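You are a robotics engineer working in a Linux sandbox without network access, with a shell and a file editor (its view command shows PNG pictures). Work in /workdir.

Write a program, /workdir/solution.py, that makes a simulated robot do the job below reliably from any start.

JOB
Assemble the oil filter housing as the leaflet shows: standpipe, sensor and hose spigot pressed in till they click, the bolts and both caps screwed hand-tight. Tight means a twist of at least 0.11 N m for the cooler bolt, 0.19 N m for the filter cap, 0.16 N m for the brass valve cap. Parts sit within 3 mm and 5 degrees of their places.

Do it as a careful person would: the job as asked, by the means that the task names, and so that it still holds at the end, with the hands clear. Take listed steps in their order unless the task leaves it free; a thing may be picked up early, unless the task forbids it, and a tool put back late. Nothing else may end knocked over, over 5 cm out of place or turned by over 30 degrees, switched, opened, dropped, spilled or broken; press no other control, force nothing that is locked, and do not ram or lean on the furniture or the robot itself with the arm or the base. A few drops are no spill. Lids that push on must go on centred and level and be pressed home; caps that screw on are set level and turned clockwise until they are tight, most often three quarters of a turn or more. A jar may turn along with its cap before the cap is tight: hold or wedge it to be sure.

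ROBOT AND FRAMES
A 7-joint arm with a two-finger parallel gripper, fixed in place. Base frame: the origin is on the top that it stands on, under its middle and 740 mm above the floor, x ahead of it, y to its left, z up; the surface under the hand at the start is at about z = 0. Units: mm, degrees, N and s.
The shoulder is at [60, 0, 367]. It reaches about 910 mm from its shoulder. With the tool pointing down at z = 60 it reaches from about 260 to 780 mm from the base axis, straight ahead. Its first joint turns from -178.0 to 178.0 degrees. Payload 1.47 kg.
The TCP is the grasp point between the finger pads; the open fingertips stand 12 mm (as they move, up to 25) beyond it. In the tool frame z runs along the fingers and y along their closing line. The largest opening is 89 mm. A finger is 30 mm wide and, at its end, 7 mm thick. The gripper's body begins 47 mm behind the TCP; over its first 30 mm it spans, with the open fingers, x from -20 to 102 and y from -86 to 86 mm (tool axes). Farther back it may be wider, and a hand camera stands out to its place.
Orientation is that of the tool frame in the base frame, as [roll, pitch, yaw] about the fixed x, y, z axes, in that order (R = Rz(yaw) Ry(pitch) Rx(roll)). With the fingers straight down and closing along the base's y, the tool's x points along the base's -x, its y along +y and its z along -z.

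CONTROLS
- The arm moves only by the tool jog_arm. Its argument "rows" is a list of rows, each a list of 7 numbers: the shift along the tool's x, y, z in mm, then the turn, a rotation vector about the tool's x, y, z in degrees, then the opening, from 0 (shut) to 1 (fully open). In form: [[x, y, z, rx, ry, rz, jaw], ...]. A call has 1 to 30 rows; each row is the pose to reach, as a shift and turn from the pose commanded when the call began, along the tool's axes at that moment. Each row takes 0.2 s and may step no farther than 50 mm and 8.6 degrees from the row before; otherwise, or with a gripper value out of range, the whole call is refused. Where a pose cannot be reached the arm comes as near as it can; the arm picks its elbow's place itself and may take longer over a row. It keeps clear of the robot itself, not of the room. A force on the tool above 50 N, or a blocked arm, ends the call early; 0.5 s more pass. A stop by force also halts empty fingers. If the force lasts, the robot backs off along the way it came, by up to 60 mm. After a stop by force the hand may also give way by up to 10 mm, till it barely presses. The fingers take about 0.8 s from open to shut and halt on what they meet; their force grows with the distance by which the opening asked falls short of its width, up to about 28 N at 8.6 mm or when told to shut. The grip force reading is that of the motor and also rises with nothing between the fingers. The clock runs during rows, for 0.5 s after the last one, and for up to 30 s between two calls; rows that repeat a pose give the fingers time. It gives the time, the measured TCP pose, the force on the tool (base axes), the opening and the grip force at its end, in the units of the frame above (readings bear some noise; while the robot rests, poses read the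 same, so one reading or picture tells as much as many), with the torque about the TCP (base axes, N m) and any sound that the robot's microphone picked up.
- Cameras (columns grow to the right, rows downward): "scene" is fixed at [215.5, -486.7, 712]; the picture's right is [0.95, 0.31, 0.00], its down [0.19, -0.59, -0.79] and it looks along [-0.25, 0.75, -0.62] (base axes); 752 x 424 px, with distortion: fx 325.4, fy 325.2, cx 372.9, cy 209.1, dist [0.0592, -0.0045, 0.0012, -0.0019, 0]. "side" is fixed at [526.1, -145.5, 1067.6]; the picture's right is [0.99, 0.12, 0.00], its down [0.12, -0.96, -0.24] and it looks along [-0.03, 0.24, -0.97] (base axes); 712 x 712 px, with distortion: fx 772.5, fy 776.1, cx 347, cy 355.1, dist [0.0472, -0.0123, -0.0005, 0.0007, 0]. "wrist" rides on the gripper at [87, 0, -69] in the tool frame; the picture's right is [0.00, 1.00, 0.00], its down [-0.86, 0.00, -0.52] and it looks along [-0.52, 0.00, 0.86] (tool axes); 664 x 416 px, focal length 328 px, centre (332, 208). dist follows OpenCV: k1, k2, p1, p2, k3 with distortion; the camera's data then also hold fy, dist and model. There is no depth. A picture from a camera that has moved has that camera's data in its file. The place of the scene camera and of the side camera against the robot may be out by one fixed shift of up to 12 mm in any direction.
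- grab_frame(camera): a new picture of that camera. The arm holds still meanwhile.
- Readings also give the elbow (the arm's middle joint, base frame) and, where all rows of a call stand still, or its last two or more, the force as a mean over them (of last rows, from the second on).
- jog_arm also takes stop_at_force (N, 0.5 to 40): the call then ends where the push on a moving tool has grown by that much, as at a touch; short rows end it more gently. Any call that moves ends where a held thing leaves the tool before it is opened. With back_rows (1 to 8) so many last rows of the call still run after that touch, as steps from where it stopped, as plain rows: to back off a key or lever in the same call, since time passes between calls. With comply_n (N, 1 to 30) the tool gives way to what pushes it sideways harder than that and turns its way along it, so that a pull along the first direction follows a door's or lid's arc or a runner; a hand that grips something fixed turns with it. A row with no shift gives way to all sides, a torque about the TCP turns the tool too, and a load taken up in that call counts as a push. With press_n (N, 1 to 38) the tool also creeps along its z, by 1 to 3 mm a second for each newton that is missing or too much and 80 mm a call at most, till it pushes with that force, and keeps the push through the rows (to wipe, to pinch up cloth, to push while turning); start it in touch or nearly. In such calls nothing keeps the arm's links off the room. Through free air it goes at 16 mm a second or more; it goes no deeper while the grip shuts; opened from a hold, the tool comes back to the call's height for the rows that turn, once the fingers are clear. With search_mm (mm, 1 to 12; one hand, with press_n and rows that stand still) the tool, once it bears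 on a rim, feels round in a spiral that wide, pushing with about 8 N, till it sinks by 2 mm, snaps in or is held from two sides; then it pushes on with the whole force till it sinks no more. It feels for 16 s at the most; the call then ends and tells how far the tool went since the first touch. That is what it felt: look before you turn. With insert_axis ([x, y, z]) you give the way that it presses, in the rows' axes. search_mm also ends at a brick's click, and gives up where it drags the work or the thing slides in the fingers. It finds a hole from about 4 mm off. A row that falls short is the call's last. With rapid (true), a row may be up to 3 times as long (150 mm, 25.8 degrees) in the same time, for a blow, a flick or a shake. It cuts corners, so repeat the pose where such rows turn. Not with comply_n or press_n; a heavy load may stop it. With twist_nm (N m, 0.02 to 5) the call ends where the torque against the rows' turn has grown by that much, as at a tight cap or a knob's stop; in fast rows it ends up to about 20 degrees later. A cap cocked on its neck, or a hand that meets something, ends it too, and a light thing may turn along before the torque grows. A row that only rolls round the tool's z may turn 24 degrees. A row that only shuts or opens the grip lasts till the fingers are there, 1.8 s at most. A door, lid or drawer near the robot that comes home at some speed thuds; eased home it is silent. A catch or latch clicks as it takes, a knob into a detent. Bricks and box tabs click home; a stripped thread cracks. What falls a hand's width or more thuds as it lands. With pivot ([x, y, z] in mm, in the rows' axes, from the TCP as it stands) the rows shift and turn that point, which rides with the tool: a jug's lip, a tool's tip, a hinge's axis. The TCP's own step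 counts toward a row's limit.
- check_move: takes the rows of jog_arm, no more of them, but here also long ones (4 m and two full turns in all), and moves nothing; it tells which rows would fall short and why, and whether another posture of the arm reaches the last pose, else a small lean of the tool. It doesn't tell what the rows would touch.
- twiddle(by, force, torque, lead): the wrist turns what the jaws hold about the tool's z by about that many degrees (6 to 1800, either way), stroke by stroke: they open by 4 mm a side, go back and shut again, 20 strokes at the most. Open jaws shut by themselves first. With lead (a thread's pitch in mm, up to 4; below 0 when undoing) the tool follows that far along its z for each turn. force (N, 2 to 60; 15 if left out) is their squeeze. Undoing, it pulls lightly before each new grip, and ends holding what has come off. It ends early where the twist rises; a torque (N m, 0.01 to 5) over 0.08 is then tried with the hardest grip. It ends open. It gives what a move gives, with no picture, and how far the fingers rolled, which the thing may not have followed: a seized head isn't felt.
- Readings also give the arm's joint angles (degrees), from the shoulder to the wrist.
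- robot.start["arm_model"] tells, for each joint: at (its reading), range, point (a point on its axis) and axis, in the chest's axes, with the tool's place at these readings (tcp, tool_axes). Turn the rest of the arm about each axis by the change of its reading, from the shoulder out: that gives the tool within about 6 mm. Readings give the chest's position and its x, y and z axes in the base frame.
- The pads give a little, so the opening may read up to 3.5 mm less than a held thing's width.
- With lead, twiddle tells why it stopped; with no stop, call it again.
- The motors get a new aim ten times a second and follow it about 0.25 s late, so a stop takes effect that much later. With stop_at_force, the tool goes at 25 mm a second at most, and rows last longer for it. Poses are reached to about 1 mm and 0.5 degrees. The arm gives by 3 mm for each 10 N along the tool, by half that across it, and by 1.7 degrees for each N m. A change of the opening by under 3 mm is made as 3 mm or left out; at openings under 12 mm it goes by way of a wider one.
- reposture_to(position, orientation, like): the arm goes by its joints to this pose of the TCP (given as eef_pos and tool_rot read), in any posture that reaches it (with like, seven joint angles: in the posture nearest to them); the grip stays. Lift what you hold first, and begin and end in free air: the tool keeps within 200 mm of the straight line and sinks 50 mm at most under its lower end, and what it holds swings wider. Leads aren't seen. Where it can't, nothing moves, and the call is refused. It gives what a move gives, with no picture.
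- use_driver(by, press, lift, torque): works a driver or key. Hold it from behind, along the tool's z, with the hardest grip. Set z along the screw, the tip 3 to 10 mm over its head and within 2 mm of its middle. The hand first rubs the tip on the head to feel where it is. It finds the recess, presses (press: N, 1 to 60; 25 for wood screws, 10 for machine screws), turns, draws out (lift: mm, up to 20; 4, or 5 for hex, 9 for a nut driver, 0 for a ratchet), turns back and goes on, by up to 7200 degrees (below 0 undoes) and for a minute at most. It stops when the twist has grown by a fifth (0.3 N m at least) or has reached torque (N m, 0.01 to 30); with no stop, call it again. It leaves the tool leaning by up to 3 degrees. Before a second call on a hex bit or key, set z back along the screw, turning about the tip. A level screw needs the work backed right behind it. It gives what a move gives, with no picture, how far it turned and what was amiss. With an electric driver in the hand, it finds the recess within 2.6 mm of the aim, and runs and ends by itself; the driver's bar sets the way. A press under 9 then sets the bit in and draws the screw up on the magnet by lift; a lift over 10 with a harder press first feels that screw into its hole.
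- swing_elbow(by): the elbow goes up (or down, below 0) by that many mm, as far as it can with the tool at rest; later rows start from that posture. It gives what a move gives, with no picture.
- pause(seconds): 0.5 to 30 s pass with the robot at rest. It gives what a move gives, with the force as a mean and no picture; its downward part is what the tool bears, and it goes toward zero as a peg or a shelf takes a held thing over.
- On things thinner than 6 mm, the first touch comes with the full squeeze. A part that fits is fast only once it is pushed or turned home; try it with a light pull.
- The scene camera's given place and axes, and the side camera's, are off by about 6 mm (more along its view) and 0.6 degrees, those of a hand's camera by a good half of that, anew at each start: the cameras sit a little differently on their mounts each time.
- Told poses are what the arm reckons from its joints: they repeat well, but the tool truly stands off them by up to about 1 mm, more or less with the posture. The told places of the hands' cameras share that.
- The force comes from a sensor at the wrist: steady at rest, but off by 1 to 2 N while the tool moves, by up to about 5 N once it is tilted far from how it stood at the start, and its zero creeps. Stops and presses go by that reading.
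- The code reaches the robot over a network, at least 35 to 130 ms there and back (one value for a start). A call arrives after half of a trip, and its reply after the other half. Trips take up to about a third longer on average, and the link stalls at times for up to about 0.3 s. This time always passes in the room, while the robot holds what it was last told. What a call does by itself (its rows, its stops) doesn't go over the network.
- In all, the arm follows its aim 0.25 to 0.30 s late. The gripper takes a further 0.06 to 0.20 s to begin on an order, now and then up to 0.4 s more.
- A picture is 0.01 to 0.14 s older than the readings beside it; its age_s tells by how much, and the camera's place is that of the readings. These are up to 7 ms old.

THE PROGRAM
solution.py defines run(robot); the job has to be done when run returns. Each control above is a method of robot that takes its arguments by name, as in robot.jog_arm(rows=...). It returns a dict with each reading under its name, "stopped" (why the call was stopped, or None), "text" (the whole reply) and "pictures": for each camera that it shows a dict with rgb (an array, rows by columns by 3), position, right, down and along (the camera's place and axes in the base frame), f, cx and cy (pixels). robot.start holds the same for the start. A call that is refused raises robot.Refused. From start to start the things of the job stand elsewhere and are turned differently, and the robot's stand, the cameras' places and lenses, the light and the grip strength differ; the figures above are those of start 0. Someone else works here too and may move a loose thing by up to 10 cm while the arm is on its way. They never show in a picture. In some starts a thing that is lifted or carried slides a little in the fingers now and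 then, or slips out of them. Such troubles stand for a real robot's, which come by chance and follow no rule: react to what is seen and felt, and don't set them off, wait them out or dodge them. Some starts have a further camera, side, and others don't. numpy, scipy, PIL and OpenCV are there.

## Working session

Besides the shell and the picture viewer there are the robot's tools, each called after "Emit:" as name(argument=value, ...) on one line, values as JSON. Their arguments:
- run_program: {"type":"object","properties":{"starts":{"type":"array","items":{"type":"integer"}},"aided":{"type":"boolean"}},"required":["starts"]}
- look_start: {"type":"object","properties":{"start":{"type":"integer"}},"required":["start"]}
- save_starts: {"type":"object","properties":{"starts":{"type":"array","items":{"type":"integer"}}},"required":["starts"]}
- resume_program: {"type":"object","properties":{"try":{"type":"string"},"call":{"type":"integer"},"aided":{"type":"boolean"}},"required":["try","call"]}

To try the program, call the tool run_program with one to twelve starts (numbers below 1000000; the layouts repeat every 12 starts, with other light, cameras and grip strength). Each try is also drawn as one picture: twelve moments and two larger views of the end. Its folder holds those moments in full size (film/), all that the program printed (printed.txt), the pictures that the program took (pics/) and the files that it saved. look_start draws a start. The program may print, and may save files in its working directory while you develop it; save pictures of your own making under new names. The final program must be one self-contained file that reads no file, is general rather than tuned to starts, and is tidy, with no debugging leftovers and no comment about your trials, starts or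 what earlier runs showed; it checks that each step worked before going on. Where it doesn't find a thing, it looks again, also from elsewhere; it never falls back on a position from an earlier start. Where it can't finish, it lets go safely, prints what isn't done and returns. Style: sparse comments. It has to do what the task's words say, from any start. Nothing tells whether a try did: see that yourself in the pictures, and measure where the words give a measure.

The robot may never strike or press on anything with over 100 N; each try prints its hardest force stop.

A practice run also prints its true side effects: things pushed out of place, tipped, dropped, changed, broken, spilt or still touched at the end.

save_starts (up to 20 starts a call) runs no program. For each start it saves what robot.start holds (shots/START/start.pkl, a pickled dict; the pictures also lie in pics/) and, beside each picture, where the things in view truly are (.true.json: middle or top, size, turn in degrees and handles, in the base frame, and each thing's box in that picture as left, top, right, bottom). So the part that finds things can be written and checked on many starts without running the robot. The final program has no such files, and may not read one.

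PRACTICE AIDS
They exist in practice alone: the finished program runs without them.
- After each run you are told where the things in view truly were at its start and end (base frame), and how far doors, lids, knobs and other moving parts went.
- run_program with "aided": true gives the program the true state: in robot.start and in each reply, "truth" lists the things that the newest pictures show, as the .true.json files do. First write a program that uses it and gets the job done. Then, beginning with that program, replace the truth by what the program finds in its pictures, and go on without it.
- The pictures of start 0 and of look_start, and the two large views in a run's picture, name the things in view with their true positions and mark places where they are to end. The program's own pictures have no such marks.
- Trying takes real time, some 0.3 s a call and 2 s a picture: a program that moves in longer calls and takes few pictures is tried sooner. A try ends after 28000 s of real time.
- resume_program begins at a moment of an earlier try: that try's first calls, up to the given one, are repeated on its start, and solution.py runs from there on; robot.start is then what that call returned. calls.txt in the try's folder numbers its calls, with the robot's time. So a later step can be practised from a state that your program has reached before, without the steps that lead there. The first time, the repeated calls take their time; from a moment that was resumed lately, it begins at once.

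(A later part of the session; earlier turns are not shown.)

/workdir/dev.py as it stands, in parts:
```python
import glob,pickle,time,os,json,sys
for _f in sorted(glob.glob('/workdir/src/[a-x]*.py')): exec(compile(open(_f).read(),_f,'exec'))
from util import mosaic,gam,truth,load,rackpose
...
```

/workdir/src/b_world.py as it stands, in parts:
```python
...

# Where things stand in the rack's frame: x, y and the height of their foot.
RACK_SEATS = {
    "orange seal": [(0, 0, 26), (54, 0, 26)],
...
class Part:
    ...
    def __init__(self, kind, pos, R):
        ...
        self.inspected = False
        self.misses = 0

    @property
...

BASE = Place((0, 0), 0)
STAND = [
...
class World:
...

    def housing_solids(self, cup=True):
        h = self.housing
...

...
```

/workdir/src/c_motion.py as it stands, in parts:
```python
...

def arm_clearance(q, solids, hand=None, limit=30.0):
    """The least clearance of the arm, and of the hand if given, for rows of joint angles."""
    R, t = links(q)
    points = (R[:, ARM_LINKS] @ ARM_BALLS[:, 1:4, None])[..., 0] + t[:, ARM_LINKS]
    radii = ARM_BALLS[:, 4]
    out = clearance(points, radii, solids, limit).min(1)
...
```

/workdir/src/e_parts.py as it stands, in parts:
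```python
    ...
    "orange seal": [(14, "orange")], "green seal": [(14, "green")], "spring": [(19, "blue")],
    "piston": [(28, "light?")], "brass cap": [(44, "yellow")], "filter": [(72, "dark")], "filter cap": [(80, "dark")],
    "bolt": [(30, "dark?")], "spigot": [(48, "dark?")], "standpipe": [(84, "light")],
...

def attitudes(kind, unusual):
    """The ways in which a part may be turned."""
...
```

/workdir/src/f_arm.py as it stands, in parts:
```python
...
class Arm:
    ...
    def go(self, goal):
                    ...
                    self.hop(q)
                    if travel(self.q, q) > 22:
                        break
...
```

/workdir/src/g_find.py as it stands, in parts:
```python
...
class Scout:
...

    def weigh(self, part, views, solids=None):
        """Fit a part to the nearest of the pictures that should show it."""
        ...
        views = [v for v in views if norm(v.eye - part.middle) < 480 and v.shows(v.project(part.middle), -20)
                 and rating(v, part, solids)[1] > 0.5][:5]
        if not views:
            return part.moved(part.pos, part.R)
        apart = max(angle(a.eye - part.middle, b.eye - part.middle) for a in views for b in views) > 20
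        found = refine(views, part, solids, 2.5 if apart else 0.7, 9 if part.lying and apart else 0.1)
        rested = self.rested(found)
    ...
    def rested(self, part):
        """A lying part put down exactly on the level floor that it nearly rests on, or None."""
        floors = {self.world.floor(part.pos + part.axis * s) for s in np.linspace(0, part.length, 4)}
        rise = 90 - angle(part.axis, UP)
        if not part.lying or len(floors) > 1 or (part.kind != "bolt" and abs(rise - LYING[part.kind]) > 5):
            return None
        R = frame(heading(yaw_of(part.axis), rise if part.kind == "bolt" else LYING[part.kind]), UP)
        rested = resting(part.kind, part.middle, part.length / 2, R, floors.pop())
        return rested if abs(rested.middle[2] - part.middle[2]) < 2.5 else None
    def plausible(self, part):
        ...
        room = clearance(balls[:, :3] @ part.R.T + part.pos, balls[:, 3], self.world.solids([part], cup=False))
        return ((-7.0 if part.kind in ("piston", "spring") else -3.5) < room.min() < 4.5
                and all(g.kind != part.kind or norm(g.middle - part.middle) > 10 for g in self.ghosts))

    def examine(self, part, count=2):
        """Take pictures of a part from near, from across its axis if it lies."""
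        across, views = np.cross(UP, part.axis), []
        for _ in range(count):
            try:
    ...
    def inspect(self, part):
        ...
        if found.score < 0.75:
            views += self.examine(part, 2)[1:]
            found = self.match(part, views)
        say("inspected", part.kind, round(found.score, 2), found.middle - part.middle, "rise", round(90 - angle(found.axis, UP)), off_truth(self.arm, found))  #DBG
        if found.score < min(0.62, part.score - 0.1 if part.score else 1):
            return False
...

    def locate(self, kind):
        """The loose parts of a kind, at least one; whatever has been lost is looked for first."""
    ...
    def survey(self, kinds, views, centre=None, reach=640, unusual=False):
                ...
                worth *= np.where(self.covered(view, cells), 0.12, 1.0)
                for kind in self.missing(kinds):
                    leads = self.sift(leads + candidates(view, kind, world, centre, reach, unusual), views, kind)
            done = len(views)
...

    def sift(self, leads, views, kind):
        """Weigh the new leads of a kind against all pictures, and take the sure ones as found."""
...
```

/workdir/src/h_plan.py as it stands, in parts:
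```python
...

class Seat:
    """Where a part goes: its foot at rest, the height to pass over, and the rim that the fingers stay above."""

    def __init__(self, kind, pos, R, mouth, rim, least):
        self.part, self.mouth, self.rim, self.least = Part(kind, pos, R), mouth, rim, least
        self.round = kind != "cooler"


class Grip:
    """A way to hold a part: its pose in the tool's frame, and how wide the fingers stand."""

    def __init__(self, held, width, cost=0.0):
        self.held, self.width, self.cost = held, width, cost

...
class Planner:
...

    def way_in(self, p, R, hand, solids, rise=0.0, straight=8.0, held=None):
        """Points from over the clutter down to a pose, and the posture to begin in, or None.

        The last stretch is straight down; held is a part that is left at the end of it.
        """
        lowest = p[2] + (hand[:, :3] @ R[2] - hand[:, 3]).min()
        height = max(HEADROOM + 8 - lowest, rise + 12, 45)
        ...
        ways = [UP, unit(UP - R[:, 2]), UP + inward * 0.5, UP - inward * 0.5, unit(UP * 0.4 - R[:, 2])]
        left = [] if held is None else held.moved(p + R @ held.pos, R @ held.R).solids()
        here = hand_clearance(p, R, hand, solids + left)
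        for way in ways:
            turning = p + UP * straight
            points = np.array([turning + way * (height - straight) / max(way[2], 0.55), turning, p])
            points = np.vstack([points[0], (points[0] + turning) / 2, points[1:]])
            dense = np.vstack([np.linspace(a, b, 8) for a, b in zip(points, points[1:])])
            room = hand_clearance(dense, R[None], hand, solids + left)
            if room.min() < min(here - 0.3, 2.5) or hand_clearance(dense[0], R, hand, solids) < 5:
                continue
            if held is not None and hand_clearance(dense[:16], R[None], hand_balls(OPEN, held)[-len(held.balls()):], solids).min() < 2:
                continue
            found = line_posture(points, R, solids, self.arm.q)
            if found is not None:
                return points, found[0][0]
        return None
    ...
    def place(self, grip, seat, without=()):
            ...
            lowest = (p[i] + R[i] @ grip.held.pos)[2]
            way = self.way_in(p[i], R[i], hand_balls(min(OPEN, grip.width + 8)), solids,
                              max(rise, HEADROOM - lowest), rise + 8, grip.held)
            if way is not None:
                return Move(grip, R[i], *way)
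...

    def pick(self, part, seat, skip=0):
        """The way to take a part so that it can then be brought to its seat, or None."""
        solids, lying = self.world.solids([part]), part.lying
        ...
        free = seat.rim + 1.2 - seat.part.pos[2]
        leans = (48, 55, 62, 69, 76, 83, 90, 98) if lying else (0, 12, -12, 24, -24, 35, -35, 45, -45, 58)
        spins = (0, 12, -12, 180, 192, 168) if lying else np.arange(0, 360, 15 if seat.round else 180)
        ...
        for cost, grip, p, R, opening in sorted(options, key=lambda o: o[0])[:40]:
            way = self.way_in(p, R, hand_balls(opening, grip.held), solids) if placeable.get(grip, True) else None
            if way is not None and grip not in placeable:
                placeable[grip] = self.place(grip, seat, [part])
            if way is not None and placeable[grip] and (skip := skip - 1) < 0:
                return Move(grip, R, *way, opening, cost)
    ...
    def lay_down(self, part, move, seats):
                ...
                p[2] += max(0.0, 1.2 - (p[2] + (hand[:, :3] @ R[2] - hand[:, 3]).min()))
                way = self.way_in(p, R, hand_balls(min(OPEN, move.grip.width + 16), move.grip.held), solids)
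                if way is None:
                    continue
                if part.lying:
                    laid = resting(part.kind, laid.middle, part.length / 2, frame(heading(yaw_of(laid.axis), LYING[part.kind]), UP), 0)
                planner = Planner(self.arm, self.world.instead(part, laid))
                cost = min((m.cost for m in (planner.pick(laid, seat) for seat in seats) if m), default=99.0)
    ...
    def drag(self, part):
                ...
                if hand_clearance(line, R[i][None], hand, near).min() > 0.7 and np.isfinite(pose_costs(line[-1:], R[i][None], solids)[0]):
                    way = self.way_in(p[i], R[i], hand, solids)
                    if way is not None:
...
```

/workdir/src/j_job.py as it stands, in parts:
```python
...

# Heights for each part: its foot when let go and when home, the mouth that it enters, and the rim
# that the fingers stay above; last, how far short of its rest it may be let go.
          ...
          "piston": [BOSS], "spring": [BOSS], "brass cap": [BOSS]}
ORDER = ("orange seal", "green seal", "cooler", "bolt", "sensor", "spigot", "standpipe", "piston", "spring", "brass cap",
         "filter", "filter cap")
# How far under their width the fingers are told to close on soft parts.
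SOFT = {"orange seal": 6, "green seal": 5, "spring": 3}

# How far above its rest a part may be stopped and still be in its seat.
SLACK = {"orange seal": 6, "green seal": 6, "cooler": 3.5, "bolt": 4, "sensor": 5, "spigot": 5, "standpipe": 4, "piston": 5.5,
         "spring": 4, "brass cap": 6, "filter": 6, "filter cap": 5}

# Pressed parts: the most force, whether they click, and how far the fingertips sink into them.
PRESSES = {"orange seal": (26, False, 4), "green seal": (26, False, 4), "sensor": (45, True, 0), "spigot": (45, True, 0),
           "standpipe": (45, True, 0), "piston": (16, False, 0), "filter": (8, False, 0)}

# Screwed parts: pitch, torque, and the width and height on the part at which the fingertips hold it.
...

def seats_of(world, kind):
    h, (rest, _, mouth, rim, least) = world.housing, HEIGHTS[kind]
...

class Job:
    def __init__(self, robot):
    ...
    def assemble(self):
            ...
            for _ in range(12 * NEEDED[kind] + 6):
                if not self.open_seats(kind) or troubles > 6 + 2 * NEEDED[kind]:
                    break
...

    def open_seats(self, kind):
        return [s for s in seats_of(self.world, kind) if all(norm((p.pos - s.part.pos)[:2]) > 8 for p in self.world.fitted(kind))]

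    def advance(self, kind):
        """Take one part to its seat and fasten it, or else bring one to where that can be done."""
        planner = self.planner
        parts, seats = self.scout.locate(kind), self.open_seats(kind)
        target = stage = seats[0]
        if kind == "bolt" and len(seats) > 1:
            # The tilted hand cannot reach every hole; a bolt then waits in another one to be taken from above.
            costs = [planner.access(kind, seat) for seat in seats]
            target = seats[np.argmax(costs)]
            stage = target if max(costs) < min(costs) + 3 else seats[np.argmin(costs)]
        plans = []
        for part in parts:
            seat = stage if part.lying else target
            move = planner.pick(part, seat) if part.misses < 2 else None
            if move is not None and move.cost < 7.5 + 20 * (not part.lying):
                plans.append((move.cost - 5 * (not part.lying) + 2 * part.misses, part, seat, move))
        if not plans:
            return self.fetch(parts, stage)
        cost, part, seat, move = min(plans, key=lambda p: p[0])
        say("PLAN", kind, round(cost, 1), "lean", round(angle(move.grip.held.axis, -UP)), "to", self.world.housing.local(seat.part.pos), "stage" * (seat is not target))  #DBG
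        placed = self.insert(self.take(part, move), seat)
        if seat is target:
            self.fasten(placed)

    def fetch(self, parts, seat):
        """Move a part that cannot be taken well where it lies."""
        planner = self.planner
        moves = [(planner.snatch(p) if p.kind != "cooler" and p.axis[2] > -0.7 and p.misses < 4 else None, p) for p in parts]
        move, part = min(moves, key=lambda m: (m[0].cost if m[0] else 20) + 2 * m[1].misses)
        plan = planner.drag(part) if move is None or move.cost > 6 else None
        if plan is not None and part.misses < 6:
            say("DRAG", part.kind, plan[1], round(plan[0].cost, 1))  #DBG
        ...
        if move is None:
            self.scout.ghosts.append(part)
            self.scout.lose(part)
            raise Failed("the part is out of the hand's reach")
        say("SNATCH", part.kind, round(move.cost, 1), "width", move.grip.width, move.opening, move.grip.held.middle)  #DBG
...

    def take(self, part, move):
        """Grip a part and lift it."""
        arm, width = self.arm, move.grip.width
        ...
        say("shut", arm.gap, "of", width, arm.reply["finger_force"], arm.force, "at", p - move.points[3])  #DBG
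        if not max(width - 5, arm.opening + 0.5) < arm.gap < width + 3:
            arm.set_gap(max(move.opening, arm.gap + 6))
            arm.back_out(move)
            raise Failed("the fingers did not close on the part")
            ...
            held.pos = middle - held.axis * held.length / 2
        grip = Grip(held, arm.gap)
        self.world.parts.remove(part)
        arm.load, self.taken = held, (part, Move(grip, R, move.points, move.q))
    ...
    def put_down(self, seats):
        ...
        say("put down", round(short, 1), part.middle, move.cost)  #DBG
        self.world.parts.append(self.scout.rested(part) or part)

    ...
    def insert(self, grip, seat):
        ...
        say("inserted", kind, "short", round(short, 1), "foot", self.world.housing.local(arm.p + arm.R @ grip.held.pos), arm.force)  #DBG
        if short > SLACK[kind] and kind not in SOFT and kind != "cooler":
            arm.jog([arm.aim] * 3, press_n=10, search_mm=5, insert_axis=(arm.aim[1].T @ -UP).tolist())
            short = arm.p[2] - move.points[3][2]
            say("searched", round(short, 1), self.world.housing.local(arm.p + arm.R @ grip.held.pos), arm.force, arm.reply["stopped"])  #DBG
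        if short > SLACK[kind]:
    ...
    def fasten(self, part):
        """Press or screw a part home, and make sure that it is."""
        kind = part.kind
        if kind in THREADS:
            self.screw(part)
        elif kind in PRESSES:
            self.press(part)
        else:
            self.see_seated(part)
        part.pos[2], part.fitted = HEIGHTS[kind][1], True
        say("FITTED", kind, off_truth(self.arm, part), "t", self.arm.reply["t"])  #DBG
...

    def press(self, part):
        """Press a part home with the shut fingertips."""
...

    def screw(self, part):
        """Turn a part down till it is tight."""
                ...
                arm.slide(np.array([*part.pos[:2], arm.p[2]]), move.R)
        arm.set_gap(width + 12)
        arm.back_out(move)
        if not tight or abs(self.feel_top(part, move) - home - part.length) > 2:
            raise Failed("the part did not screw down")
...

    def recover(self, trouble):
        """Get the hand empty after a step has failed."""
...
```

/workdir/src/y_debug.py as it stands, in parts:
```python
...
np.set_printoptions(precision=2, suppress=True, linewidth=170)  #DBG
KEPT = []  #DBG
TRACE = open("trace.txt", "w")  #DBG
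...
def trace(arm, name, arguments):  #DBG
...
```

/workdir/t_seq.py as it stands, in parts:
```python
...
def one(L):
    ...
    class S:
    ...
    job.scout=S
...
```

View /tmp/s.png

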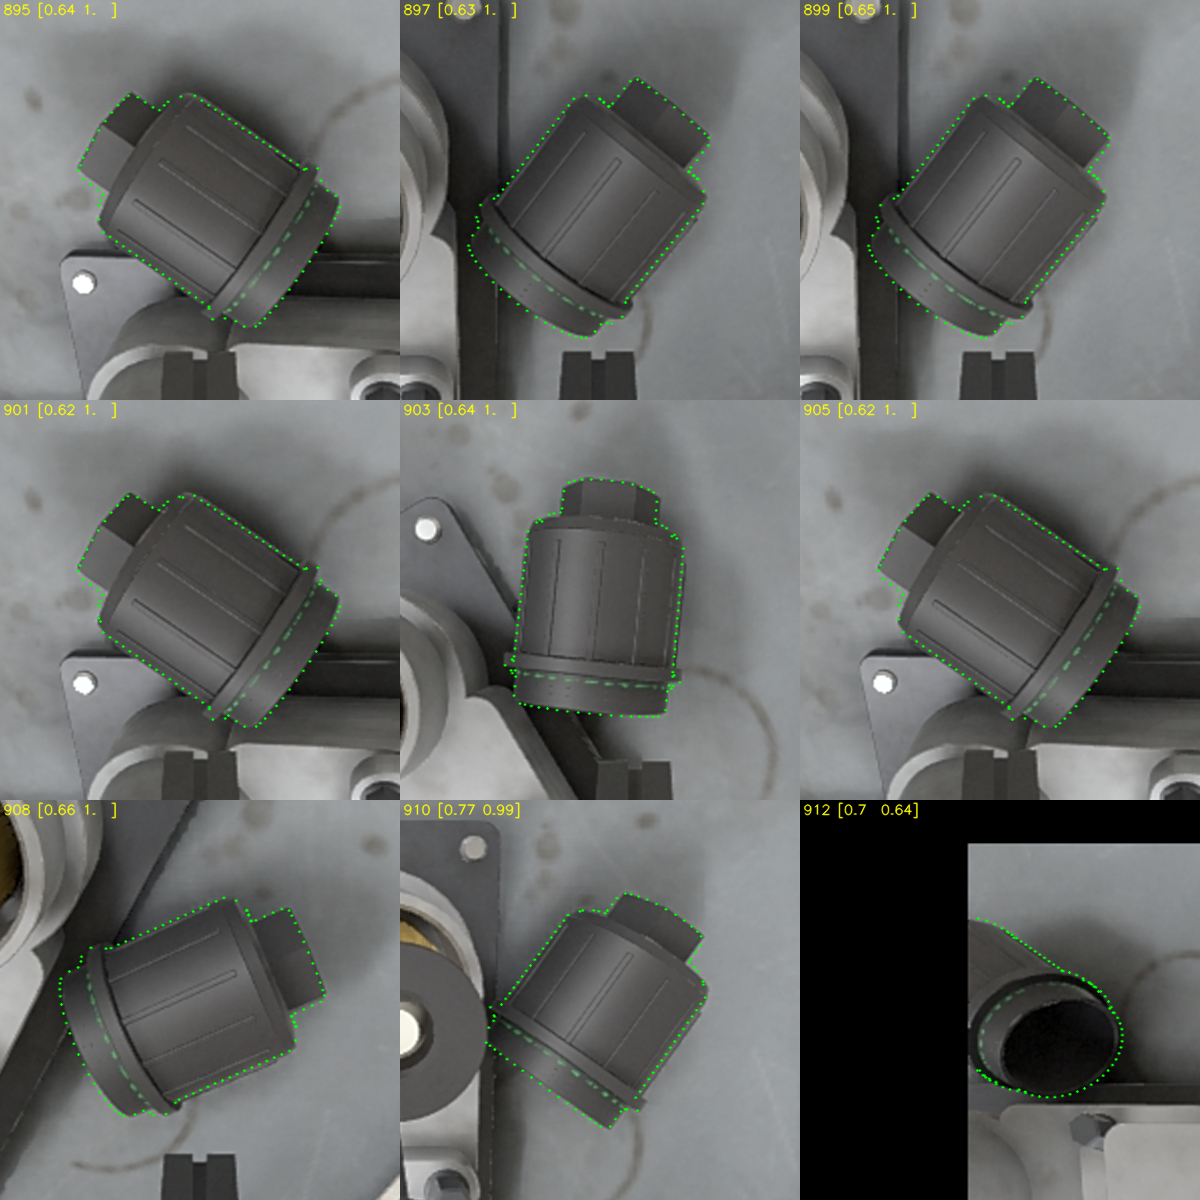

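```bash
cd /workdir && cat > t_tmp.py <<'EOF'
exec(open('/workdir/dev.py').read())
if len(sys.argv)>2: LOOKS['filter cap']=[(80,'dark?')]
r=sys.argv[1]
D=[d for d in views_of(r) if d['places'][1] and d['places'][2] and d['load'] is None and len(d['parts'])>=16]
for kind in ('filter cap','filter','cooler','standpipe','brass cap','spigot'):
    good=[];bad=[]
    for d in D[:24:2]:
        w=mkworld(d); P=[p for p in w.parts if p.kind==kind]
        if not P: continue
        true=P[0]; w.parts.remove(true); v=mkview(d)
        for c in candidates(v,kind,w,w.housing.origin,640,True):
            (good if norm(c.middle-true.middle)<6 and abs(c.axis@true.axis)>.97 and (c.axis@true.axis>0 or kind in REVERSIBLE) else bad if norm(c.middle-true.middle)>60 else []).append(round(c.score,2))
    print(kind,'true',sorted(good),'false',sorted(bad)[::-1][:6])
EOF
export OMP_NUM_THREADS=1; (python3 t_tmp.py /workdir/runs/025_start41 > /tmp/a; python3 t_tmp.py /workdir/runs/025_start41 q | head -1 >> /tmp/a) & (python3 t_tmp.py /workdir/runs/025_start42 >/tmp/b; python3 t_tmp.py /workdir/runs/025_start42 q | head -1 >> /tmp/b); wait; cat /tmp/a /tmp/b
```

```text
filter cap true [0.65] false [0.56, 0.55, 0.5, 0.5, 0.48, 0.48]
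filter true [0.01, 0.76, 0.9, 0.98] false [0.69, 0.66, 0.64, 0.49, 0.47, 0.47]
cooler true [0.88, 0.94, 0.94] false [0.5, 0.38, 0.37, 0.33, 0.3, 0.28]
standpipe true [0.56, 0.56] false [0.57, 0.56, 0.51, 0.5, 0.5, 0.48]
brass cap true [0.58, 0.76] false [0.41, 0.37, 0.27, 0.16]
spigot true [0.64, 0.89, 0.89, 0.93, 0.96] false [0.67, 0.65, 0.6, 0.6, 0.58, 0.58]
filter cap true [0.88] false [0.63, 0.6, 0.59, 0.56, 0.56, 0.52]
filter cap true [] false [0.48, 0.44, 0.43, 0.43, 0.41, 0.41]
filter true [0.71, 0.9] false [0.71, 0.7, 0.58, 0.53, 0.5, 0.49]
cooler true [0.63, 0.66] false [0.41, 0.4, 0.38, 0.37, 0.36, 0.36]
standpipe true [0.81, 0.81, 0.96, 0.96] false [0.67, 0.61, 0.57, 0.44, 0.42, 0.41]
brass cap true [0.72, 0.74, 0.74] false [0.86, 0.44, 0.43, 0.41, 0.32]
spigot true [0.81, 0.81, 0.83, 0.84, 0.94] false [0.83, 0.76, 0.76, 0.72, 0.69, 0.69]
filter cap true [] false [0.58, 0.55, 0.54, 0.53, 0.49, 0.49]
```

```bash
cd /workdir && python3 - <<'EOF'
def edit(p, pairs):
    p='/workdir/src/'+p; s=open(p).read()
    for a,b in pairs:
        assert s.count(a)==1,(p,a,s.count(a))
        s=s.replace(a,b)
    open(p,'w').write(s)
def between(p,a,b,new):
    p='/workdir/src/'+p; s=open(p).read()
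    i=s.index(a); j=s.index(b,i); open(p,'w').write(s[:i]+new+s[j:])
open('/workdir/ed.py','w').write('''def edit(p, pairs):
    p='/workdir/src/'+p; s=open(p).read()
    for a,b in pairs:
        assert s.count(a)==1,(p,a,s.count(a))
        s=s.replace(a,b)
    open(p,'w').write(s)
def between(p,a,b,new):
    p='/workdir/src/'+p; s=open(p).read()
    i=s.index(a); j=s.index(b,i); open(p,'w').write(s[:i]+new+s[j:])
''')

edit('e_parts.py',[('"filter cap": [(80, "dark")]','"filter cap": [(80, "dark?")]')])

edit('c_motion.py',[('''def arm_clearance(q, solids, hand=None, limit=30.0):
    """The least clearance of the arm, and of the hand if given, for rows of joint angles."""
    R, t = links(q)
    points = (R[:, ARM_LINKS] @ ARM_BALLS[:, 1:4, None])[..., 0] + t[:, ARM_LINKS]
''','''def arm_points(R, t):
    return (R[:, ARM_LINKS] @ ARM_BALLS[:, 1:4, None])[..., 0] + t[:, ARM_LINKS]


def apart(a, b):
    """How far the arm beyond its shoulder stands from one posture in the other."""
    first, second = arm_points(*links(np.array([a, b])))
    return norm(first - second)[ARM_LINKS > 1].max()


def arm_clearance(q, solids, hand=None, limit=30.0):
    """The least clearance of the arm, and of the hand if given, for rows of joint angles."""
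    R, t = links(q)
    points = arm_points(R, t)
''')])

edit('f_arm.py',[("if travel(self.q, q) > 22:","if apart(self.q, q) > 45:")])

edit('h_plan.py',[
('''    def way_in(self, p, R, hand, solids, rise=0.0, straight=8.0, held=None):
        """Points from over the clutter down to a pose, and the posture to begin in, or None.

        The last stretch is straight down; held is a part that is left at the end of it.
        """
        lowest''','''    def way_in(self, p, R, gap, held, solids, rise=0.0, straight=8.0):
        """Points from over the clutter down to a pose, and the posture to begin in, or None.

        The last stretch is straight down. The way is free both with the held part and with that part left at its end.
        """
        hand, empty = hand_balls(gap, held), hand_balls(gap)
        lowest'''),
('''        here = hand_clearance(p, R, hand, solids + left)
''','''        checks = [(empty, solids + left), (hand, solids)]
        needs = [min(hand_clearance(p + UP * straight * (held is not None and straight > 8 and i), R, *check) - 0.3, 2.5) for i, check in enumerate(checks)]
''')])
between('h_plan.py','        left = [] if held is None','            found = line_posture(points, R, solids, self.arm.q)\n            if found is not None:\n                return points',
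'''        left = [] if held is None else held.moved(p + R @ held.pos, R @ held.R).solids()
        for way in ways:
            turning = p + UP * straight
            points = np.array([turning + way * (height - straight) / max(way[2], 0.55), turning, p])
            points = np.vstack([points[0], (points[0] + turning) / 2, points[1:]])
            dense = np.vstack([np.linspace(a, b, 8) for a, b in zip(points, points[1:])])
            room = hand_clearance(dense, R[None], empty, solids + left)
            laden = hand_clearance(dense[:16 if rise else None], R[None], hand, solids)
            if room.min() < min(room[-1] - 0.3, 2.5) or laden.min() < min(laden[-1] - 0.3, 2.0) or laden[0] < 5:
                continue
''')
edit('h_plan.py',[
('''            way = self.way_in(p[i], R[i], hand_balls(min(OPEN, grip.width + 8)), solids,
                              max(rise, HEADROOM - lowest), rise + 8, grip.held)
''','''            way = self.way_in(p[i], R[i], min(OPEN, grip.width + 8), grip.held, solids, max(rise, HEADROOM - lowest), rise + 8)
'''),
("way = self.way_in(p, R, hand_balls(opening, grip.held), solids) if placeable","way = self.way_in(p, R, opening, grip.held, solids) if placeable"),
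("            way = self.way_in(p, R, hand_balls(opening, grip.held), solids)\n","            way = self.way_in(p, R, opening, grip.held, solids)\n"),
("way = self.way_in(p, R, hand_balls(min(OPEN, move.grip.width + 16), move.grip.held), solids)","way = self.way_in(p, R, min(OPEN, move.grip.width + 16), move.grip.held, solids)"),
("way = self.way_in(p[i], R[i], hand, solids)","way = self.way_in(p[i], R[i], 0.0, None, solids)"),
("    def pick(self, part, seat, skip=0):\n","    def pick(self, part, seat, plumb=False):\n"),
("if way is not None and placeable[grip] and (skip := skip - 1) < 0:","if way is not None and placeable[grip]:"),
("if lying else (0, 12, -12, 24, -24, 35, -35, 45, -45, 58)","if lying else (0,) if plumb else (0, 12, -12, 24, -24, 35, -35, 45, -45, 58)"),
])

edit('g_find.py',[
('''        """A lying part put down exactly on the level floor that it nearly rests on, or None."""
        floors = {self.world.floor(part.pos + part.axis * s) for s in np.linspace(0, part.length, 4)}
        rise = 90 - angle(part.axis, UP)
        if not part.lying or len(floors) > 1 or (part.kind != "bolt" and abs(rise - LYING[part.kind]) > 5):
            return None
        R = frame(heading(yaw_of(part.axis), rise if part.kind == "bolt" else LYING[part.kind]), UP)
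''','''        """A lying part put down exactly on the level floor that it nearly rests on, or None."""
        floors = {self.world.floor(part.pos + part.axis * s) for s in np.linspace(0, part.length, 4)}
        rise = 90 - angle(part.axis, UP)
        if not part.lying or len(floors) > 1 or (part.kind != "bolt" and abs(rise - LYING[part.kind]) > 5):
            return None
        R = frame(heading(yaw_of(part.axis), rise if part.kind == "bolt" else LYING[part.kind]), UP)
'''),
('''and all(g.kind != part.kind or norm(g.middle - part.middle) > 10 for g in self.ghosts))''',
 '''and sum(g.kind == part.kind and norm(g.middle - part.middle) < 10 for g in self.ghosts) < 2)'''),
('''    def examine(self, part, count=2):
        """Take pictures of a part from near, from across its axis if it lies."""
        across, views = np.cross(UP, part.axis), []
''','''    def examine(self, part, count=2, views=()):
        """Add pictures of a part from near, from across its axis if it lies."""
        across, views = np.cross(UP, part.axis), list(views)
'''),
("views += self.examine(part, 2)[1:]","views = self.examine(part, 1, views)"),
("if found.score < min(0.62, part.score - 0.1 if part.score else 1):","if found.score < (0.53 if norm(found.middle - part.middle) < 2.5 else 0.62):"),
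('''                for kind in self.missing(kinds):
                    leads = self.sift(''','''                for kind in self.missing(kinds) * unusual:
                    self.find_seated(kind, views)
                for kind in self.missing(kinds):
                    leads = self.sift('''),
('''    def sift(self, leads''','''    def find_seated(self, kind, views):
        """Look whether a part stands in one of the seats that should be empty."""
        for seat in open_seats(self.world, kind, False):
            part = seat.part
            if any(norm(v.eye - part.middle) < 330 and rating(v, part, self.around(part))[1] > 0.3 for v in views):
                found = self.weigh(part, views, least=0.3)
                say("seat", kind, round(found.score, 2), found.pos - part.pos)  #DBG
                if found.score > 0.7 and norm(found.pos - part.pos) < 3 and self.trusted(found):
                    self.accept(found, True)

    def sift(self, leads'''),
("def weigh(self, part, views, solids=None):","def weigh(self, part, views, solids=None, least=0.5):"),
("and rating(v, part, solids)[1] > 0.5][:5]","and rating(v, part, solids)[1] > least][:5]"),
('''        return ((-7.0 if part.kind in ("piston", "spring") else -3.5) < room.min() < 4.5
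                and sum(g.kind == part.kind and norm(g.middle - part.middle) < 10 for g in self.ghosts) < 2)
''','''        return (-7.0 if part.kind in ("piston", "spring") else -3.5) < room.min() < 4.5 and self.trusted(part)

    def trusted(self, part):
        return sum(g.kind == part.kind and norm(g.middle - part.middle) < 10 for g in self.ghosts) < 2
'''),
("apart = max(angle(a.eye","stereo = max(angle(a.eye"),
("2.5 if apart else 0.7, 9 if part.lying and apart else 0.1","2.5 if stereo else 0.7, 9 if part.lying and stereo else 0.1"),
])
EOF
grep -n "def visible" -A14 src/d_vision.py; grep -n "def fit_outline" -A48 src/d_vision.py
```

```text
86:def visible(view, outline, pos, R, solids):
87-    points = outline.points @ R.T + pos
88-    keep = view.shows(view.project(points))
89-    if keep.any() and solids:
90-        keep[keep] = ~hidden(points[keep], view.eye, solids)
91-    return outline.only(keep)
92-
93-
94-def fit_outline(views, outline_for, pose_of, spread, widths, solids=()):
95-    """Fit the numbers x of pose_of(x) so that the outline lies on the pictures' edges.
96-
97-    x starts at zero, and spread tells how far each number may be off.
98-    """
99-    x = np.zeros(len(spread))
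100-    spread = np.asarray(spread, float)
94:def fit_outline(views, outline_for, pose_of, spread, widths, solids=()):
95-    """Fit the numbers x of pose_of(x) so that the outline lies on the pictures' edges.
96-
97-    x starts at zero, and spread tells how far each number may be off.
98-    """
99-    x = np.zeros(len(spread))
100-    spread = np.asarray(spread, float)
101-    for width in widths:
102-        pos, R = pose_of(x)
103-        marks = []
104-        for view in views:
105-            outline = visible(view, outline_for(view, pos, R), pos, R, solids)
106-            if len(outline):
107-                marks.append((view, outline.points, *find_edges(view, outline, pos, R, width)))
108-        if not marks:
109-            break
110-
111-        def misses(x):
112-            pos, R = pose_of(x)
113-            return np.concatenate([((v.project(p @ R.T + pos) - e) * n).sum(1) for v, p, e, n, _ in marks])
114-
115-        weight = np.concatenate([m[4] for m in marks])
116-        miss = misses(x)
117-        J = np.column_stack([(misses(x + d) - miss) / 0.01 for d in np.eye(len(x)) * 0.01])
118-        move = np.zeros(len(x))
119-        for scale in (width, width / 2, width / 3, width / 4):
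120-            w = weight / (1 + ((miss + J @ move) / max(scale, 0.5)) ** 2) / max(width / 2, 1.0) ** 2
121-            move = -np.linalg.solve(J.T @ (J * w[:, None]) + np.diag(spread ** -2), J.T @ (w * miss) + x / spread ** 2)
122-        x = x + move
123-    return x
124-
125-
126-def support(view, outline, pos, R, solids=(), width=1.0, full=0.08):
127-    """How well the picture bears out the visible outline, from 0 to 1, and the share that is visible."""
128-    shown = visible(view, outline, pos, R, solids)
129-    if len(shown) < 6:
130-        return 0.0, 0.0
131-    _, falls = steps_across(view, shown, *shown.seen(view, pos, R), width)
132-    return float(np.clip(falls.max(1) / full, 0, 1).mean()), len(shown) / len(outline)
133-
134-
135-def level_pose(pos, R):
136-    """pose_of for a shift and a turn about the vertical."""
137-    return lambda x: (pos + x[:3], turn(UP * x[3]) @ R)
138-
139-
140-def best_shift(view, outline, pos, R, reach, solids=()):
141-    """The level shift within reach that lays the outline best on the picture's edges."""
142-    outline = visible(view, outline, pos, R, solids)
```

```bash
cd /workdir && python3 - <<'EOF'
from ed import *
# seats move to the world
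s=open('src/j_job.py').read()
i=s.index('# Heights for each part'); j=s.index('ORDER = (')
heights=s[i:j]; s=s[:i]+s[j:]
i=s.index('def seats_of'); j=s.index('class Job:'); s=s[:i]+s[j:]
open('src/j_job.py','w').write(s)
between('h_plan.py','class Seat:','class Grip:','')
edit('b_world.py',[
('# Where things stand in the rack',heights+'\n# Where things stand in the rack'),
('BASE = Place((0, 0), 0)','''class Seat:
    """Where a part goes in the housing."""

    def __init__(self, kind, xy, housing):
        rest, _, self.mouth, self.rim, self.least = HEIGHTS[kind]
        self.part = Part(kind, housing.at((xy[0], xy[1], rest)), housing.R)
        self.round = kind != "cooler"

    def holds(self, part):
        return part.axis[2] > 0.9 and norm((part.pos - self.part.pos)[:2]) < 4 and abs(part.pos[2] - self.part.pos[2]) < 12


BASE = Place((0, 0), 0)'''),
('''    def housing_solids(self''','''    def open_seats(self, kind):
        seats = [Seat(kind, xy, self.housing) for xy in PLACES[kind]]
        return [seat for seat in seats if not any(map(seat.holds, self.fitted(kind)))]

    def housing_solids(self'''),
('        self.misses = 0\n','        self.misses = self.setbacks = 0\n'),
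])
edit('g_find.py',[('''        for seat in open_seats(self.world, kind, False):
            part = seat.part
            if any(''','''        for seat in self.world.open_seats(kind):
            part = seat.part
            if not any(map(seat.holds, self.world.loose(kind))) and any(''')])
edit('e_parts.py',[('def attitudes(','''def settled(part):
    """The part as it comes to rest when it is let go on the bench."""
    if part.lying:
        R = frame(heading(yaw_of(part.axis), LYING[part.kind]), UP)
    else:
        R = swing(part.axis, UP * np.sign(part.axis[2])) @ part.R
    return resting(part.kind, part.middle, part.length / 2, R, 0)


def attitudes(''')])
edit('h_plan.py',[('''                if part.lying:
                    laid = resting(part.kind, laid.middle, part.length / 2, frame(heading(yaw_of(laid.axis), LYING[part.kind]), UP), 0)
''','''                laid = settled(laid)
''')])

s=open('src/j_job.py').read()
s=s.replace('self.open_seats(','self.world.open_seats(')
open('src/j_job.py','w').write(s)
between('j_job.py','    def open_seats(self','    def fetch(self','''    def advance(self, kind):
        """Take one part to its seat and fasten it, or else bring one to where that can be done."""
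        planner = self.planner
        parts, seats = self.scout.locate(kind), self.world.open_seats(kind)
        target = stage = seats[0]
        if kind == "bolt" and len(seats) > 1:
            # The tilted hand cannot reach every hole; a bolt then waits in another one to be taken from above.
            costs = [planner.access(kind, seat) for seat in seats]
            target = seats[np.argmax(costs)]
            stage = target if max(costs) < min(costs) + 3 else seats[np.argmin(costs)]
        for part, seat in itertools.product(parts, seats):
            if seat.holds(part):
                waiting = seat is not target and stage is not target and part.misses < 2
                goal = target if waiting else seat
                move = planner.pick(part, goal, True) if waiting or part.setbacks > 1 else None
                return self.fasten(self.insert(self.take(part, move, True), goal) if move else part)
        plans = []
        for part in parts:
            seat = stage if part.lying else target
            move = planner.pick(part, seat) if part.misses < 2 else None
            if move is not None and move.cost < 7.5 + 20 * (not part.lying):
                plans.append((move.cost - 5 * (not part.lying) + 2 * part.misses, part, seat, move))
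        if not plans:
            return self.fetch(parts, stage)
        cost, part, seat, move = min(plans, key=lambda p: p[0])
        say("PLAN", kind, round(cost, 1), "lean", round(angle(move.grip.held.axis, -UP)), "to", self.world.housing.local(seat.part.pos), "stage" * (seat is not target))  #DBG
        placed = self.insert(self.take(part, move), seat)
        if seat is target:
            self.fasten(placed)

''')
edit('j_job.py',[
('''            self.scout.ghosts.append(part)
            self.scout.lose(part)
            raise Failed("the part is out''','''            self.scout.doubt(part)
            raise Failed("the part is out'''),
('''    def take(self, part, move):
''','''    def take(self, part, move, seated=False):
'''),
('''        if not max(width - 5, arm.opening + 0.5) < arm.gap < width + 3:
            arm.set_gap(max(move.opening, arm.gap + 6))
''','''        if not max(width - 4.5 - 2 * (part.kind in SOFT), arm.opening + 0.7) < arm.gap < width + 3:
            if arm.gap < arm.opening + 0.7:
                self.scout.doubt(part)
            arm.set_gap(max(move.opening, arm.gap + 6))
'''),
('''        grip = Grip(held, arm.gap)
''','''        if seated and part.kind in THREADS and arm.lower(move.points[2], 1.5, 6.0):
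            arm.slide(p)
            reply = arm.call("twiddle", by=-1800, lead=-THREADS[part.kind][0])
            say("undone", reply["stopped"], reply.get("fingers rolled"), arm.p - p, arm.gap, arm.q)  #DBG
            arm.aim = (arm.p, arm.R)
            arm.set_gap(0)
        grip = Grip(held, arm.gap)
'''),
("self.world.parts.append(self.scout.rested(part) or part)","self.world.parts.append(settled(part))"),
('''        if short > SLACK[kind] and kind not in SOFT and kind != "cooler":
            arm.jog([arm.aim] * 3, press_n=10, search_mm=5, insert_axis=(arm.aim[1].T @ -UP).tolist())
            short = arm.p[2] - move.points[3][2]
''','''        if short > SLACK[kind] and kind not in SEALS and kind != "cooler":
            stop = arm.jog([arm.aim] * 3, press_n=9, search_mm=6, insert_axis=(arm.aim[1].T @ -UP).tolist())
            short = arm.p[2] - move.points[3][2] - SLIDE * ("two sides" in (stop or ""))
'''),
('''        kind = part.kind
        if kind in THREADS:
            self.screw(part)
''','''        kind = part.kind
        part.inspected = False
        part.setbacks += 1
        if kind in THREADS:
            self.screw(part)
        elif kind in SEALS:
            self.push_in(part)
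'''),
('''SOFT = {"orange seal": 6, "green seal": 5, "spring": 3}''','''SOFT = {"orange seal": 7, "green seal": 5, "spring": 3}
SEALS = ORDER[:2]'''),
('''SLACK = {"orange seal": 6, "green seal": 6, "cooler": 3.5,''','''SLACK = {"orange seal": 9, "green seal": 9, "cooler": 6,'''),
('''"filter cap": 5}

# Pressed parts: the most force, whether they click, and how far the fingertips sink into them.
PRESSES = {"orange seal": (26, False, 4), "green seal": (26, False, 4), "sensor": (45, True, 0), "spigot": (45, True, 0),
           "standpipe": (45, True, 0), "piston": (16, False, 0), "filter": (8, False, 0)}
''','''"filter cap": 5}
SLIDE = 5.0

# Pressed parts: the most force, and whether they click.
PRESSES = {"sensor": (44, True), "spigot": (44, True), "standpipe": (44, True), "piston": (30, False), "filter": (12, False)}
'''),
])
between('j_job.py','    def press(self','    def screw(self','''    def touch(self, part):
        """Lower the shut fingertips on a part. Returns how far it stands above its home."""
        arm = self.arm
        top = np.array([*part.pos[:2], HEIGHTS[part.kind][1] + part.length + tip_of(0)])
        arm.set_gap(0)
        if arm.p[2] < top[2] + 13 or not arm.lower(top + UP * 10, 5.0):
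            arm.lower(top - UP * 3.5, 1.0, 3.0)
        say("top", round(arm.p[2] - top[2], 1))  #DBG
        return arm.p[2] - top[2]

    def bear_down(self, most, done):
        """Push down in small steps till that force is reached or done() holds. Tells whether a click was heard."""
        arm, heard, log = self.arm, False, []
        for _ in range(24):
            if heard or arm.force[2] > most or done():
                break
            heard = bool(arm.slide(arm.aim[0] + arm.force * (0.1, 0.1, 0) - UP * (2.0 if arm.force[2] < 12 else 1.2), rest=2)) and False
            heard = "heard" in arm.reply["text"]
            log.append(f"{arm.p[2] - tip_of(arm.gap):.1f}:{arm.force[2]:.0f}/{norm(arm.force[:2]):.0f}" + "!" * bool(arm.reply["stopped"]))  #DBG
        say("bear", " ".join(log), "heard" * heard)  #DBG
        return heard

    def press(self, part):
        """Press a part home with the shut fingertips."""
        arm = self.arm
        most, clicks = PRESSES[part.kind]
        home = HEIGHTS[part.kind][1] + part.length + tip_of(0)
        move, _ = self.come_over(part, home - tip_of(0) - 1, 0.0)
        heard = -2 < self.touch(part) < 9 and self.bear_down(
            most, lambda: arm.p[2] < home - 2 or (not clicks and arm.p[2] < home + 0.6 and arm.force[2] > 8))
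        firm, height = arm.force[2] > (most - 4 if clicks else 6), arm.p[2] - home
        arm.back_out(move)
        if not -2 < height < (2.5 if heard else 1.3 * firm + 0.7 * (not clicks)) or not (heard or firm):
            raise Failed("the part did not go home")

    def push_in(self, part):
        """Take a seal by its sides and push it down till it is home; pressed on its top it would only squash."""
        arm, width = self.arm, GRIPPED[part.kind][2]
        top = HEIGHTS[part.kind][1] + part.length
        move, _ = self.come_over(part, DECK + 1.5, width + 8)
        for attempt in range(5):
            height = self.touch(part)
            if attempt == 4 or not 0.9 < height < 10:
                break
            arm.slide(arm.p + UP * 5)
            arm.set_gap(width + 8)
            if not arm.lower(np.array([*part.pos[:2], top + height - 5.5 + tip_of(width)]), 2.0):
                arm.set_gap(0)
                say("pinch", arm.gap)  #DBG
                self.bear_down(28, lambda: arm.gap < 6 or arm.p[2] - tip_of(arm.gap) < DECK + 1.8)
                arm.aim = (arm.p, arm.aim[1])
                arm.set_gap(width + 8)
            arm.slide(np.array([*part.pos[:2], top + 10 + tip_of(width)]), step=8)
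        arm.back_out(move)
        if abs(height) > 2.2:
            raise Failed("the part did not go home")

''')
between('j_job.py','        if not tight or abs(self.feel_top','    def recover(self','''        height = self.touch(part) if tight else np.inf
        arm.back_out(move)
        if abs(height) > 2:
            raise Failed("the part did not screw down")

''')
edit('j_job.py',[('''            heard = bool(arm.slide(arm.aim[0] + arm.force * (0.1, 0.1, 0) - UP * (2.0 if arm.force[2] < 12 else 1.2), rest=2)) and False
''','''            arm.slide(arm.aim[0] + arm.force * (0.1, 0.1, 0) - UP * (2.0 if arm.force[2] < 12 else 1.2), rest=2)
'''),
('''        arm.set_gap(width + 12)
        arm.back_out(move)
        height''','''        arm.set_gap(width + 12)
        arm.slide(np.array([*part.pos[:2], rest + part.length + 4 + tip_of(0)]), step=10)
        height'''),
('''        if not -2 < height < (2.5 if heard else 1.3 * firm + 0.7 * (not clicks)) or not (heard or firm):''',
 '''        if not (heard or firm) or not -2 < height < (1.3 if clicks and not heard else 2.2):'''),
])
edit('g_find.py',[('''    def locate(self''','''    def doubt(self, part):
        """Forget a part that was not where it seemed to be; the second time, that place is ruled out."""
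        self.ghosts.append(part)
        self.lose(part)

    def locate(self''')])
edit('y_debug.py',[('print(COUNT[0], r["t"], name[:7],','print(COUNT[0], r["t"], f"w{time.time() - T0:.0f}", name[:7],'),('KEPT = []  #DBG','KEPT = []; T0 = time.time()  #DBG')])
s=open('t_seq.py').read()
s=s.replace("def take(part,move):","def take(part,move,seated=False):").replace("job.open_seats(","w.open_seats(").replace("def lose(p): w.parts.remove(p)","def lose(p): w.parts.remove(p)\n        doubt=lose")
s=s.replace("elif k in PRESSES: m,_=pl.overhead(p,HEIGHTS[k][1]+p.length-3,0.)","elif k in SEALS: m,_=pl.overhead(p,DECK+1.5,GRIPPED[k][2]+8); out[-1]+=f'(p{m.cost:.0f})'\n            elif k in PRESSES: m,_=pl.overhead(p,HEIGHTS[k][1]+p.length-1,0.)")
open('t_seq.py','w').write(s)
EOF
sed -n '/def way_in/,/return None/p' src/h_plan.py; export OMP_NUM_THREADS=1; python3 t_seq.py
```

```text
    def way_in(self, p, R, gap, held, solids, rise=0.0, straight=8.0):
        """Points from over the clutter down to a pose, and the posture to begin in, or None.

        The last stretch is straight down. The way is free both with the held part and with that part left at its end.
        """
        hand, empty = hand_balls(gap, held), hand_balls(gap)
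        lowest = p[2] + (hand[:, :3] @ R[2] - hand[:, 3]).min()
        height = max(HEADROOM + 8 - lowest, rise + 12, 45)
        inward = unit((SHOULDER - p) * (1, 1, 0))
        ways = [UP, unit(UP - R[:, 2]), UP + inward * 0.5, UP - inward * 0.5, unit(UP * 0.4 - R[:, 2])]
        left = [] if held is None else held.moved(p + R @ held.pos, R @ held.R).solids()
        for way in ways:
            turning = p + UP * straight
            points = np.array([turning + way * (height - straight) / max(way[2], 0.55), turning, p])
            points = np.vstack([points[0], (points[0] + turning) / 2, points[1:]])
            dense = np.vstack([np.linspace(a, b, 8) for a, b in zip(points, points[1:])])
            room = hand_clearance(dense, R[None], empty, solids + left)
            laden = hand_clearance(dense[:16 if rise else None], R[None], hand, solids)
            if room.min() < min(room[-1] - 0.3, 2.5) or laden.min() < min(laden[-1] - 0.3, 2.0) or laden[0] < 5:
                continue
            found = line_posture(points, R, solids, self.arm.q)
            if found is not None:
                return points, found[0][0]
        return None
0 (31s) oraal:4(p2) oraal:4(p2) greal:3(p2) greal:4(p2) cooer:0 bollt:3(s1,j-5,a360) bollt:4(s1,j-15,a360) bollt:3> bollt:4(s1,j-8,a360) bollt:3> bollt:2> bollt:2> bollt:3> bollt:2> bollt:2> bollt:2> senor:3> senor:5(p0) DRAG spigot [-20.35  45.67   0.  ] tilt 34 spiot:4> spiot:3(p0) stape:5(p1) pison:3(p1) sprng:4 braap:1(s1,j-20,a360) filer:1(p1) filap:1(s1,j-15,a360)
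1 (18s) oraal:4(p2) oraal:4(p2) greal:3(p2) greal:3(p2) cooer:3 bollt:3(s2,j-2,a360) bollt:2> bollt:7(s2,j9,a360) bollt:6(s2,j-5,a360) bollt:5(s2,j-6,a360) senor:6(p1) spiot:3> spiot:3(p1) stape:4(p1) pison:3(p1) sprng:3 braap:1(s2,j-14,a360) filer:1(p1) filap:1(s2,j-20,a360)
2 (31s) oraal:4(p2) oraal:4(p2) greal:3(p2) greal:4(p2) cooer:3 bollt:3(s1,j-4,a360) bollt:5(s1,j-18,a360) bollt:2> bollt:6(s1,j-18,a360) bollt:3> bollt:3> bollt:2> bollt:2> bollt:3> bollt:2> bollt:3> senor:5(p0) spiot:4> spiot:3(p0) stape:4> stape:4(p1) pison:3(p0) sprng:3 braap:1(s1,j-21,a360) filer:2(p1) filap:3(s1,j-21,a360)
3 (31s) oraal:4(p2) oraal:4(p2) greal:3(p2) greal:3(p2) cooer:1 bollt:3(s2,j0,a360) bollt:5(s1,j-4,a360) bollt:5(s1,j-13,a360) bollt:4> bollt:2> bollt:2> bollt:2> bollt:3> bollt:3> bollt:2> bollt:2> senor:3> senor:5(p1) spiot:7(p1) stape:5(p1) pison:3(p1) sprng:2 braap:1(s2,j-20,a360) filer:1(p1) filap:3(s2,j-21,a360)
4 (28s) oraal:4(p2) oraal:4(p2) greal:3(p2) greal:3(p2) cooer:0 bollt:5(s2,j1,a360) bollt:7(s1,j-8,a360) bollt:6> bollt:5(s1,j-12,a360) DRAG bolt [28.43  9.57  0.  ] tilt 0 DRAG bolt [-22.5   19.84   0.  ] tilt 0 bollt:3> bollt:2> bollt:2> bollt:2> bollt:3> senor:3> senor:5(p0) spiot:2> spiot:4(p0) stape:4(p1) pison:3(p1) sprng:3 braap:1(s1,j-22,a360) filer:1(p1) filap:2(s1,j-19,a360)
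5 (29s) oraal:4(p2) oraal:4(p2) greal:3(p2) greal:3(p2) cooer:1 bollt:4(s2,j9,a360) bollt:4(s1,j-2,a360) bollt:6(s2,j2,a360) bollt:2> bollt:3> bollt:3> bollt:3> bollt:2> bollt:3> bollt:2> bollt:3> senor:2> senor:5(p1) spiot:4(p0) stape:5(p1) pison:3(p1) sprng:2 braap:1(s2,j-28,a360) filer:1(p1) filap:1(s1,j-22,a360)
6 (31s) oraal:4(p2) oraal:4(p2) greal:3(p2) greal:3(p2) cooer:3 bollt:5(s2,j1,a360) bollt:5(s1,j-9,a360) bollt:5(s2,j4,a360) bollt:3> bollt:2> bollt:2> bollt:2> bollt:3> bollt:2> bollt:3> bollt:2> senor:2> senor:6(p1) spiot:4(p1) stape:5(p2) pison:4(p2) sprng:3 braap:1(s3,j-13,a360) filer:1(p2) filap:1(s3,j-21,a360)
7 (29s) oraal:4(p2) oraal:4(p2) greal:3(p2) greal:3(p2) cooer:1 bollt:4(s2,j-1,a360) bollt:7(s1,j-14,a360) bollt:3> bollt:5(s1,j-10,a360) bollt:4> bollt:3> bollt:2> bollt:2> bollt:2> bollt:2> bollt:3> senor:2> senor:5(p1) spiot:4(p0) stape:3> stape:4(p2) pison:3(p1) sprng:3 braap:1(s2,j-17,a360) filer:1(p2) filap:1(s2,j-21,a360)
8 (34s) oraal:4(p2) oraal:4(p2) greal:3(p2) greal:3(p2) cooer:1 bollt:6(s2,j-7,a360) bollt:7(s2,j-3,a360) bollt:3> bollt:5(s2,j7,a360) bollt:3> bollt:3> bollt:2> bollt:3> bollt:2> bollt:2> bollt:3> senor:6(p1) spiot:3> spiot:4(p1) stape:2> stape:4(p3) pison:4(p2) sprng:3 braap:1(s3,j0,a360) filer:2(p4) filap:3(s7,j-21,a90)
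9 (34s) oraal:4(p2) oraal:4(p2) greal:3(p2) greal:3(p2) cooer:2 bollt:5(s1,j-5,a360) bollt:5(s2,j8,a360) bollt:4> bollt:5(s2,j2,a360) bollt:5> bollt:2> bollt:3> bollt:2> bollt:2> bollt:2> bollt:2> senor:4> senor:5(p0) spiot:3> spiot:3(p0) stape:4> stape:4(p1) pison:3(p1) sprng:3 braap:0(s1,j-21,a360) filer:1(p1) filap:2> filap:1(s1,j-29,a360)
10 (29s) oraal:4(p2) oraal:4(p2) greal:3(p2) greal:3(p2) cooer:0 bollt:5(s2,j4,a360) bollt:2> bollt:5(s2,j7,a360) bollt:7(s2,j-9,a360) bollt:4> bollt:3> bollt:3> bollt:2> bollt:2> bollt:2> bollt:2> senor:6(p1) spiot:3> spiot:4(p1) stape:7(p1) pison:4(p2) sprng:4 braap:1(s7,j6,a70) filer:1(p1) filap:3(s2,j-25,a360)
11 (28s) oraal:4(p2) oraal:4(p2) greal:3(p2) greal:4(p2) cooer:1 bollt:3> bollt:4(s1,j-12,a360) bollt:4> bollt:4(s2,j-2,a360) bollt:6> bollt:5(s1,j-15,a360) DRAG bolt [-74.25  10.55   0.  ] tilt 0 bollt:4> bollt:3> bollt:3> bollt:2> senor:2> senor:5(p0) spiot:4(p0) stape:5(p0) pison:3(p0) sprng:3 braap:1(s1,j-25,a360) filer:1(p0) filap:1(s1,j-9,a360)
```

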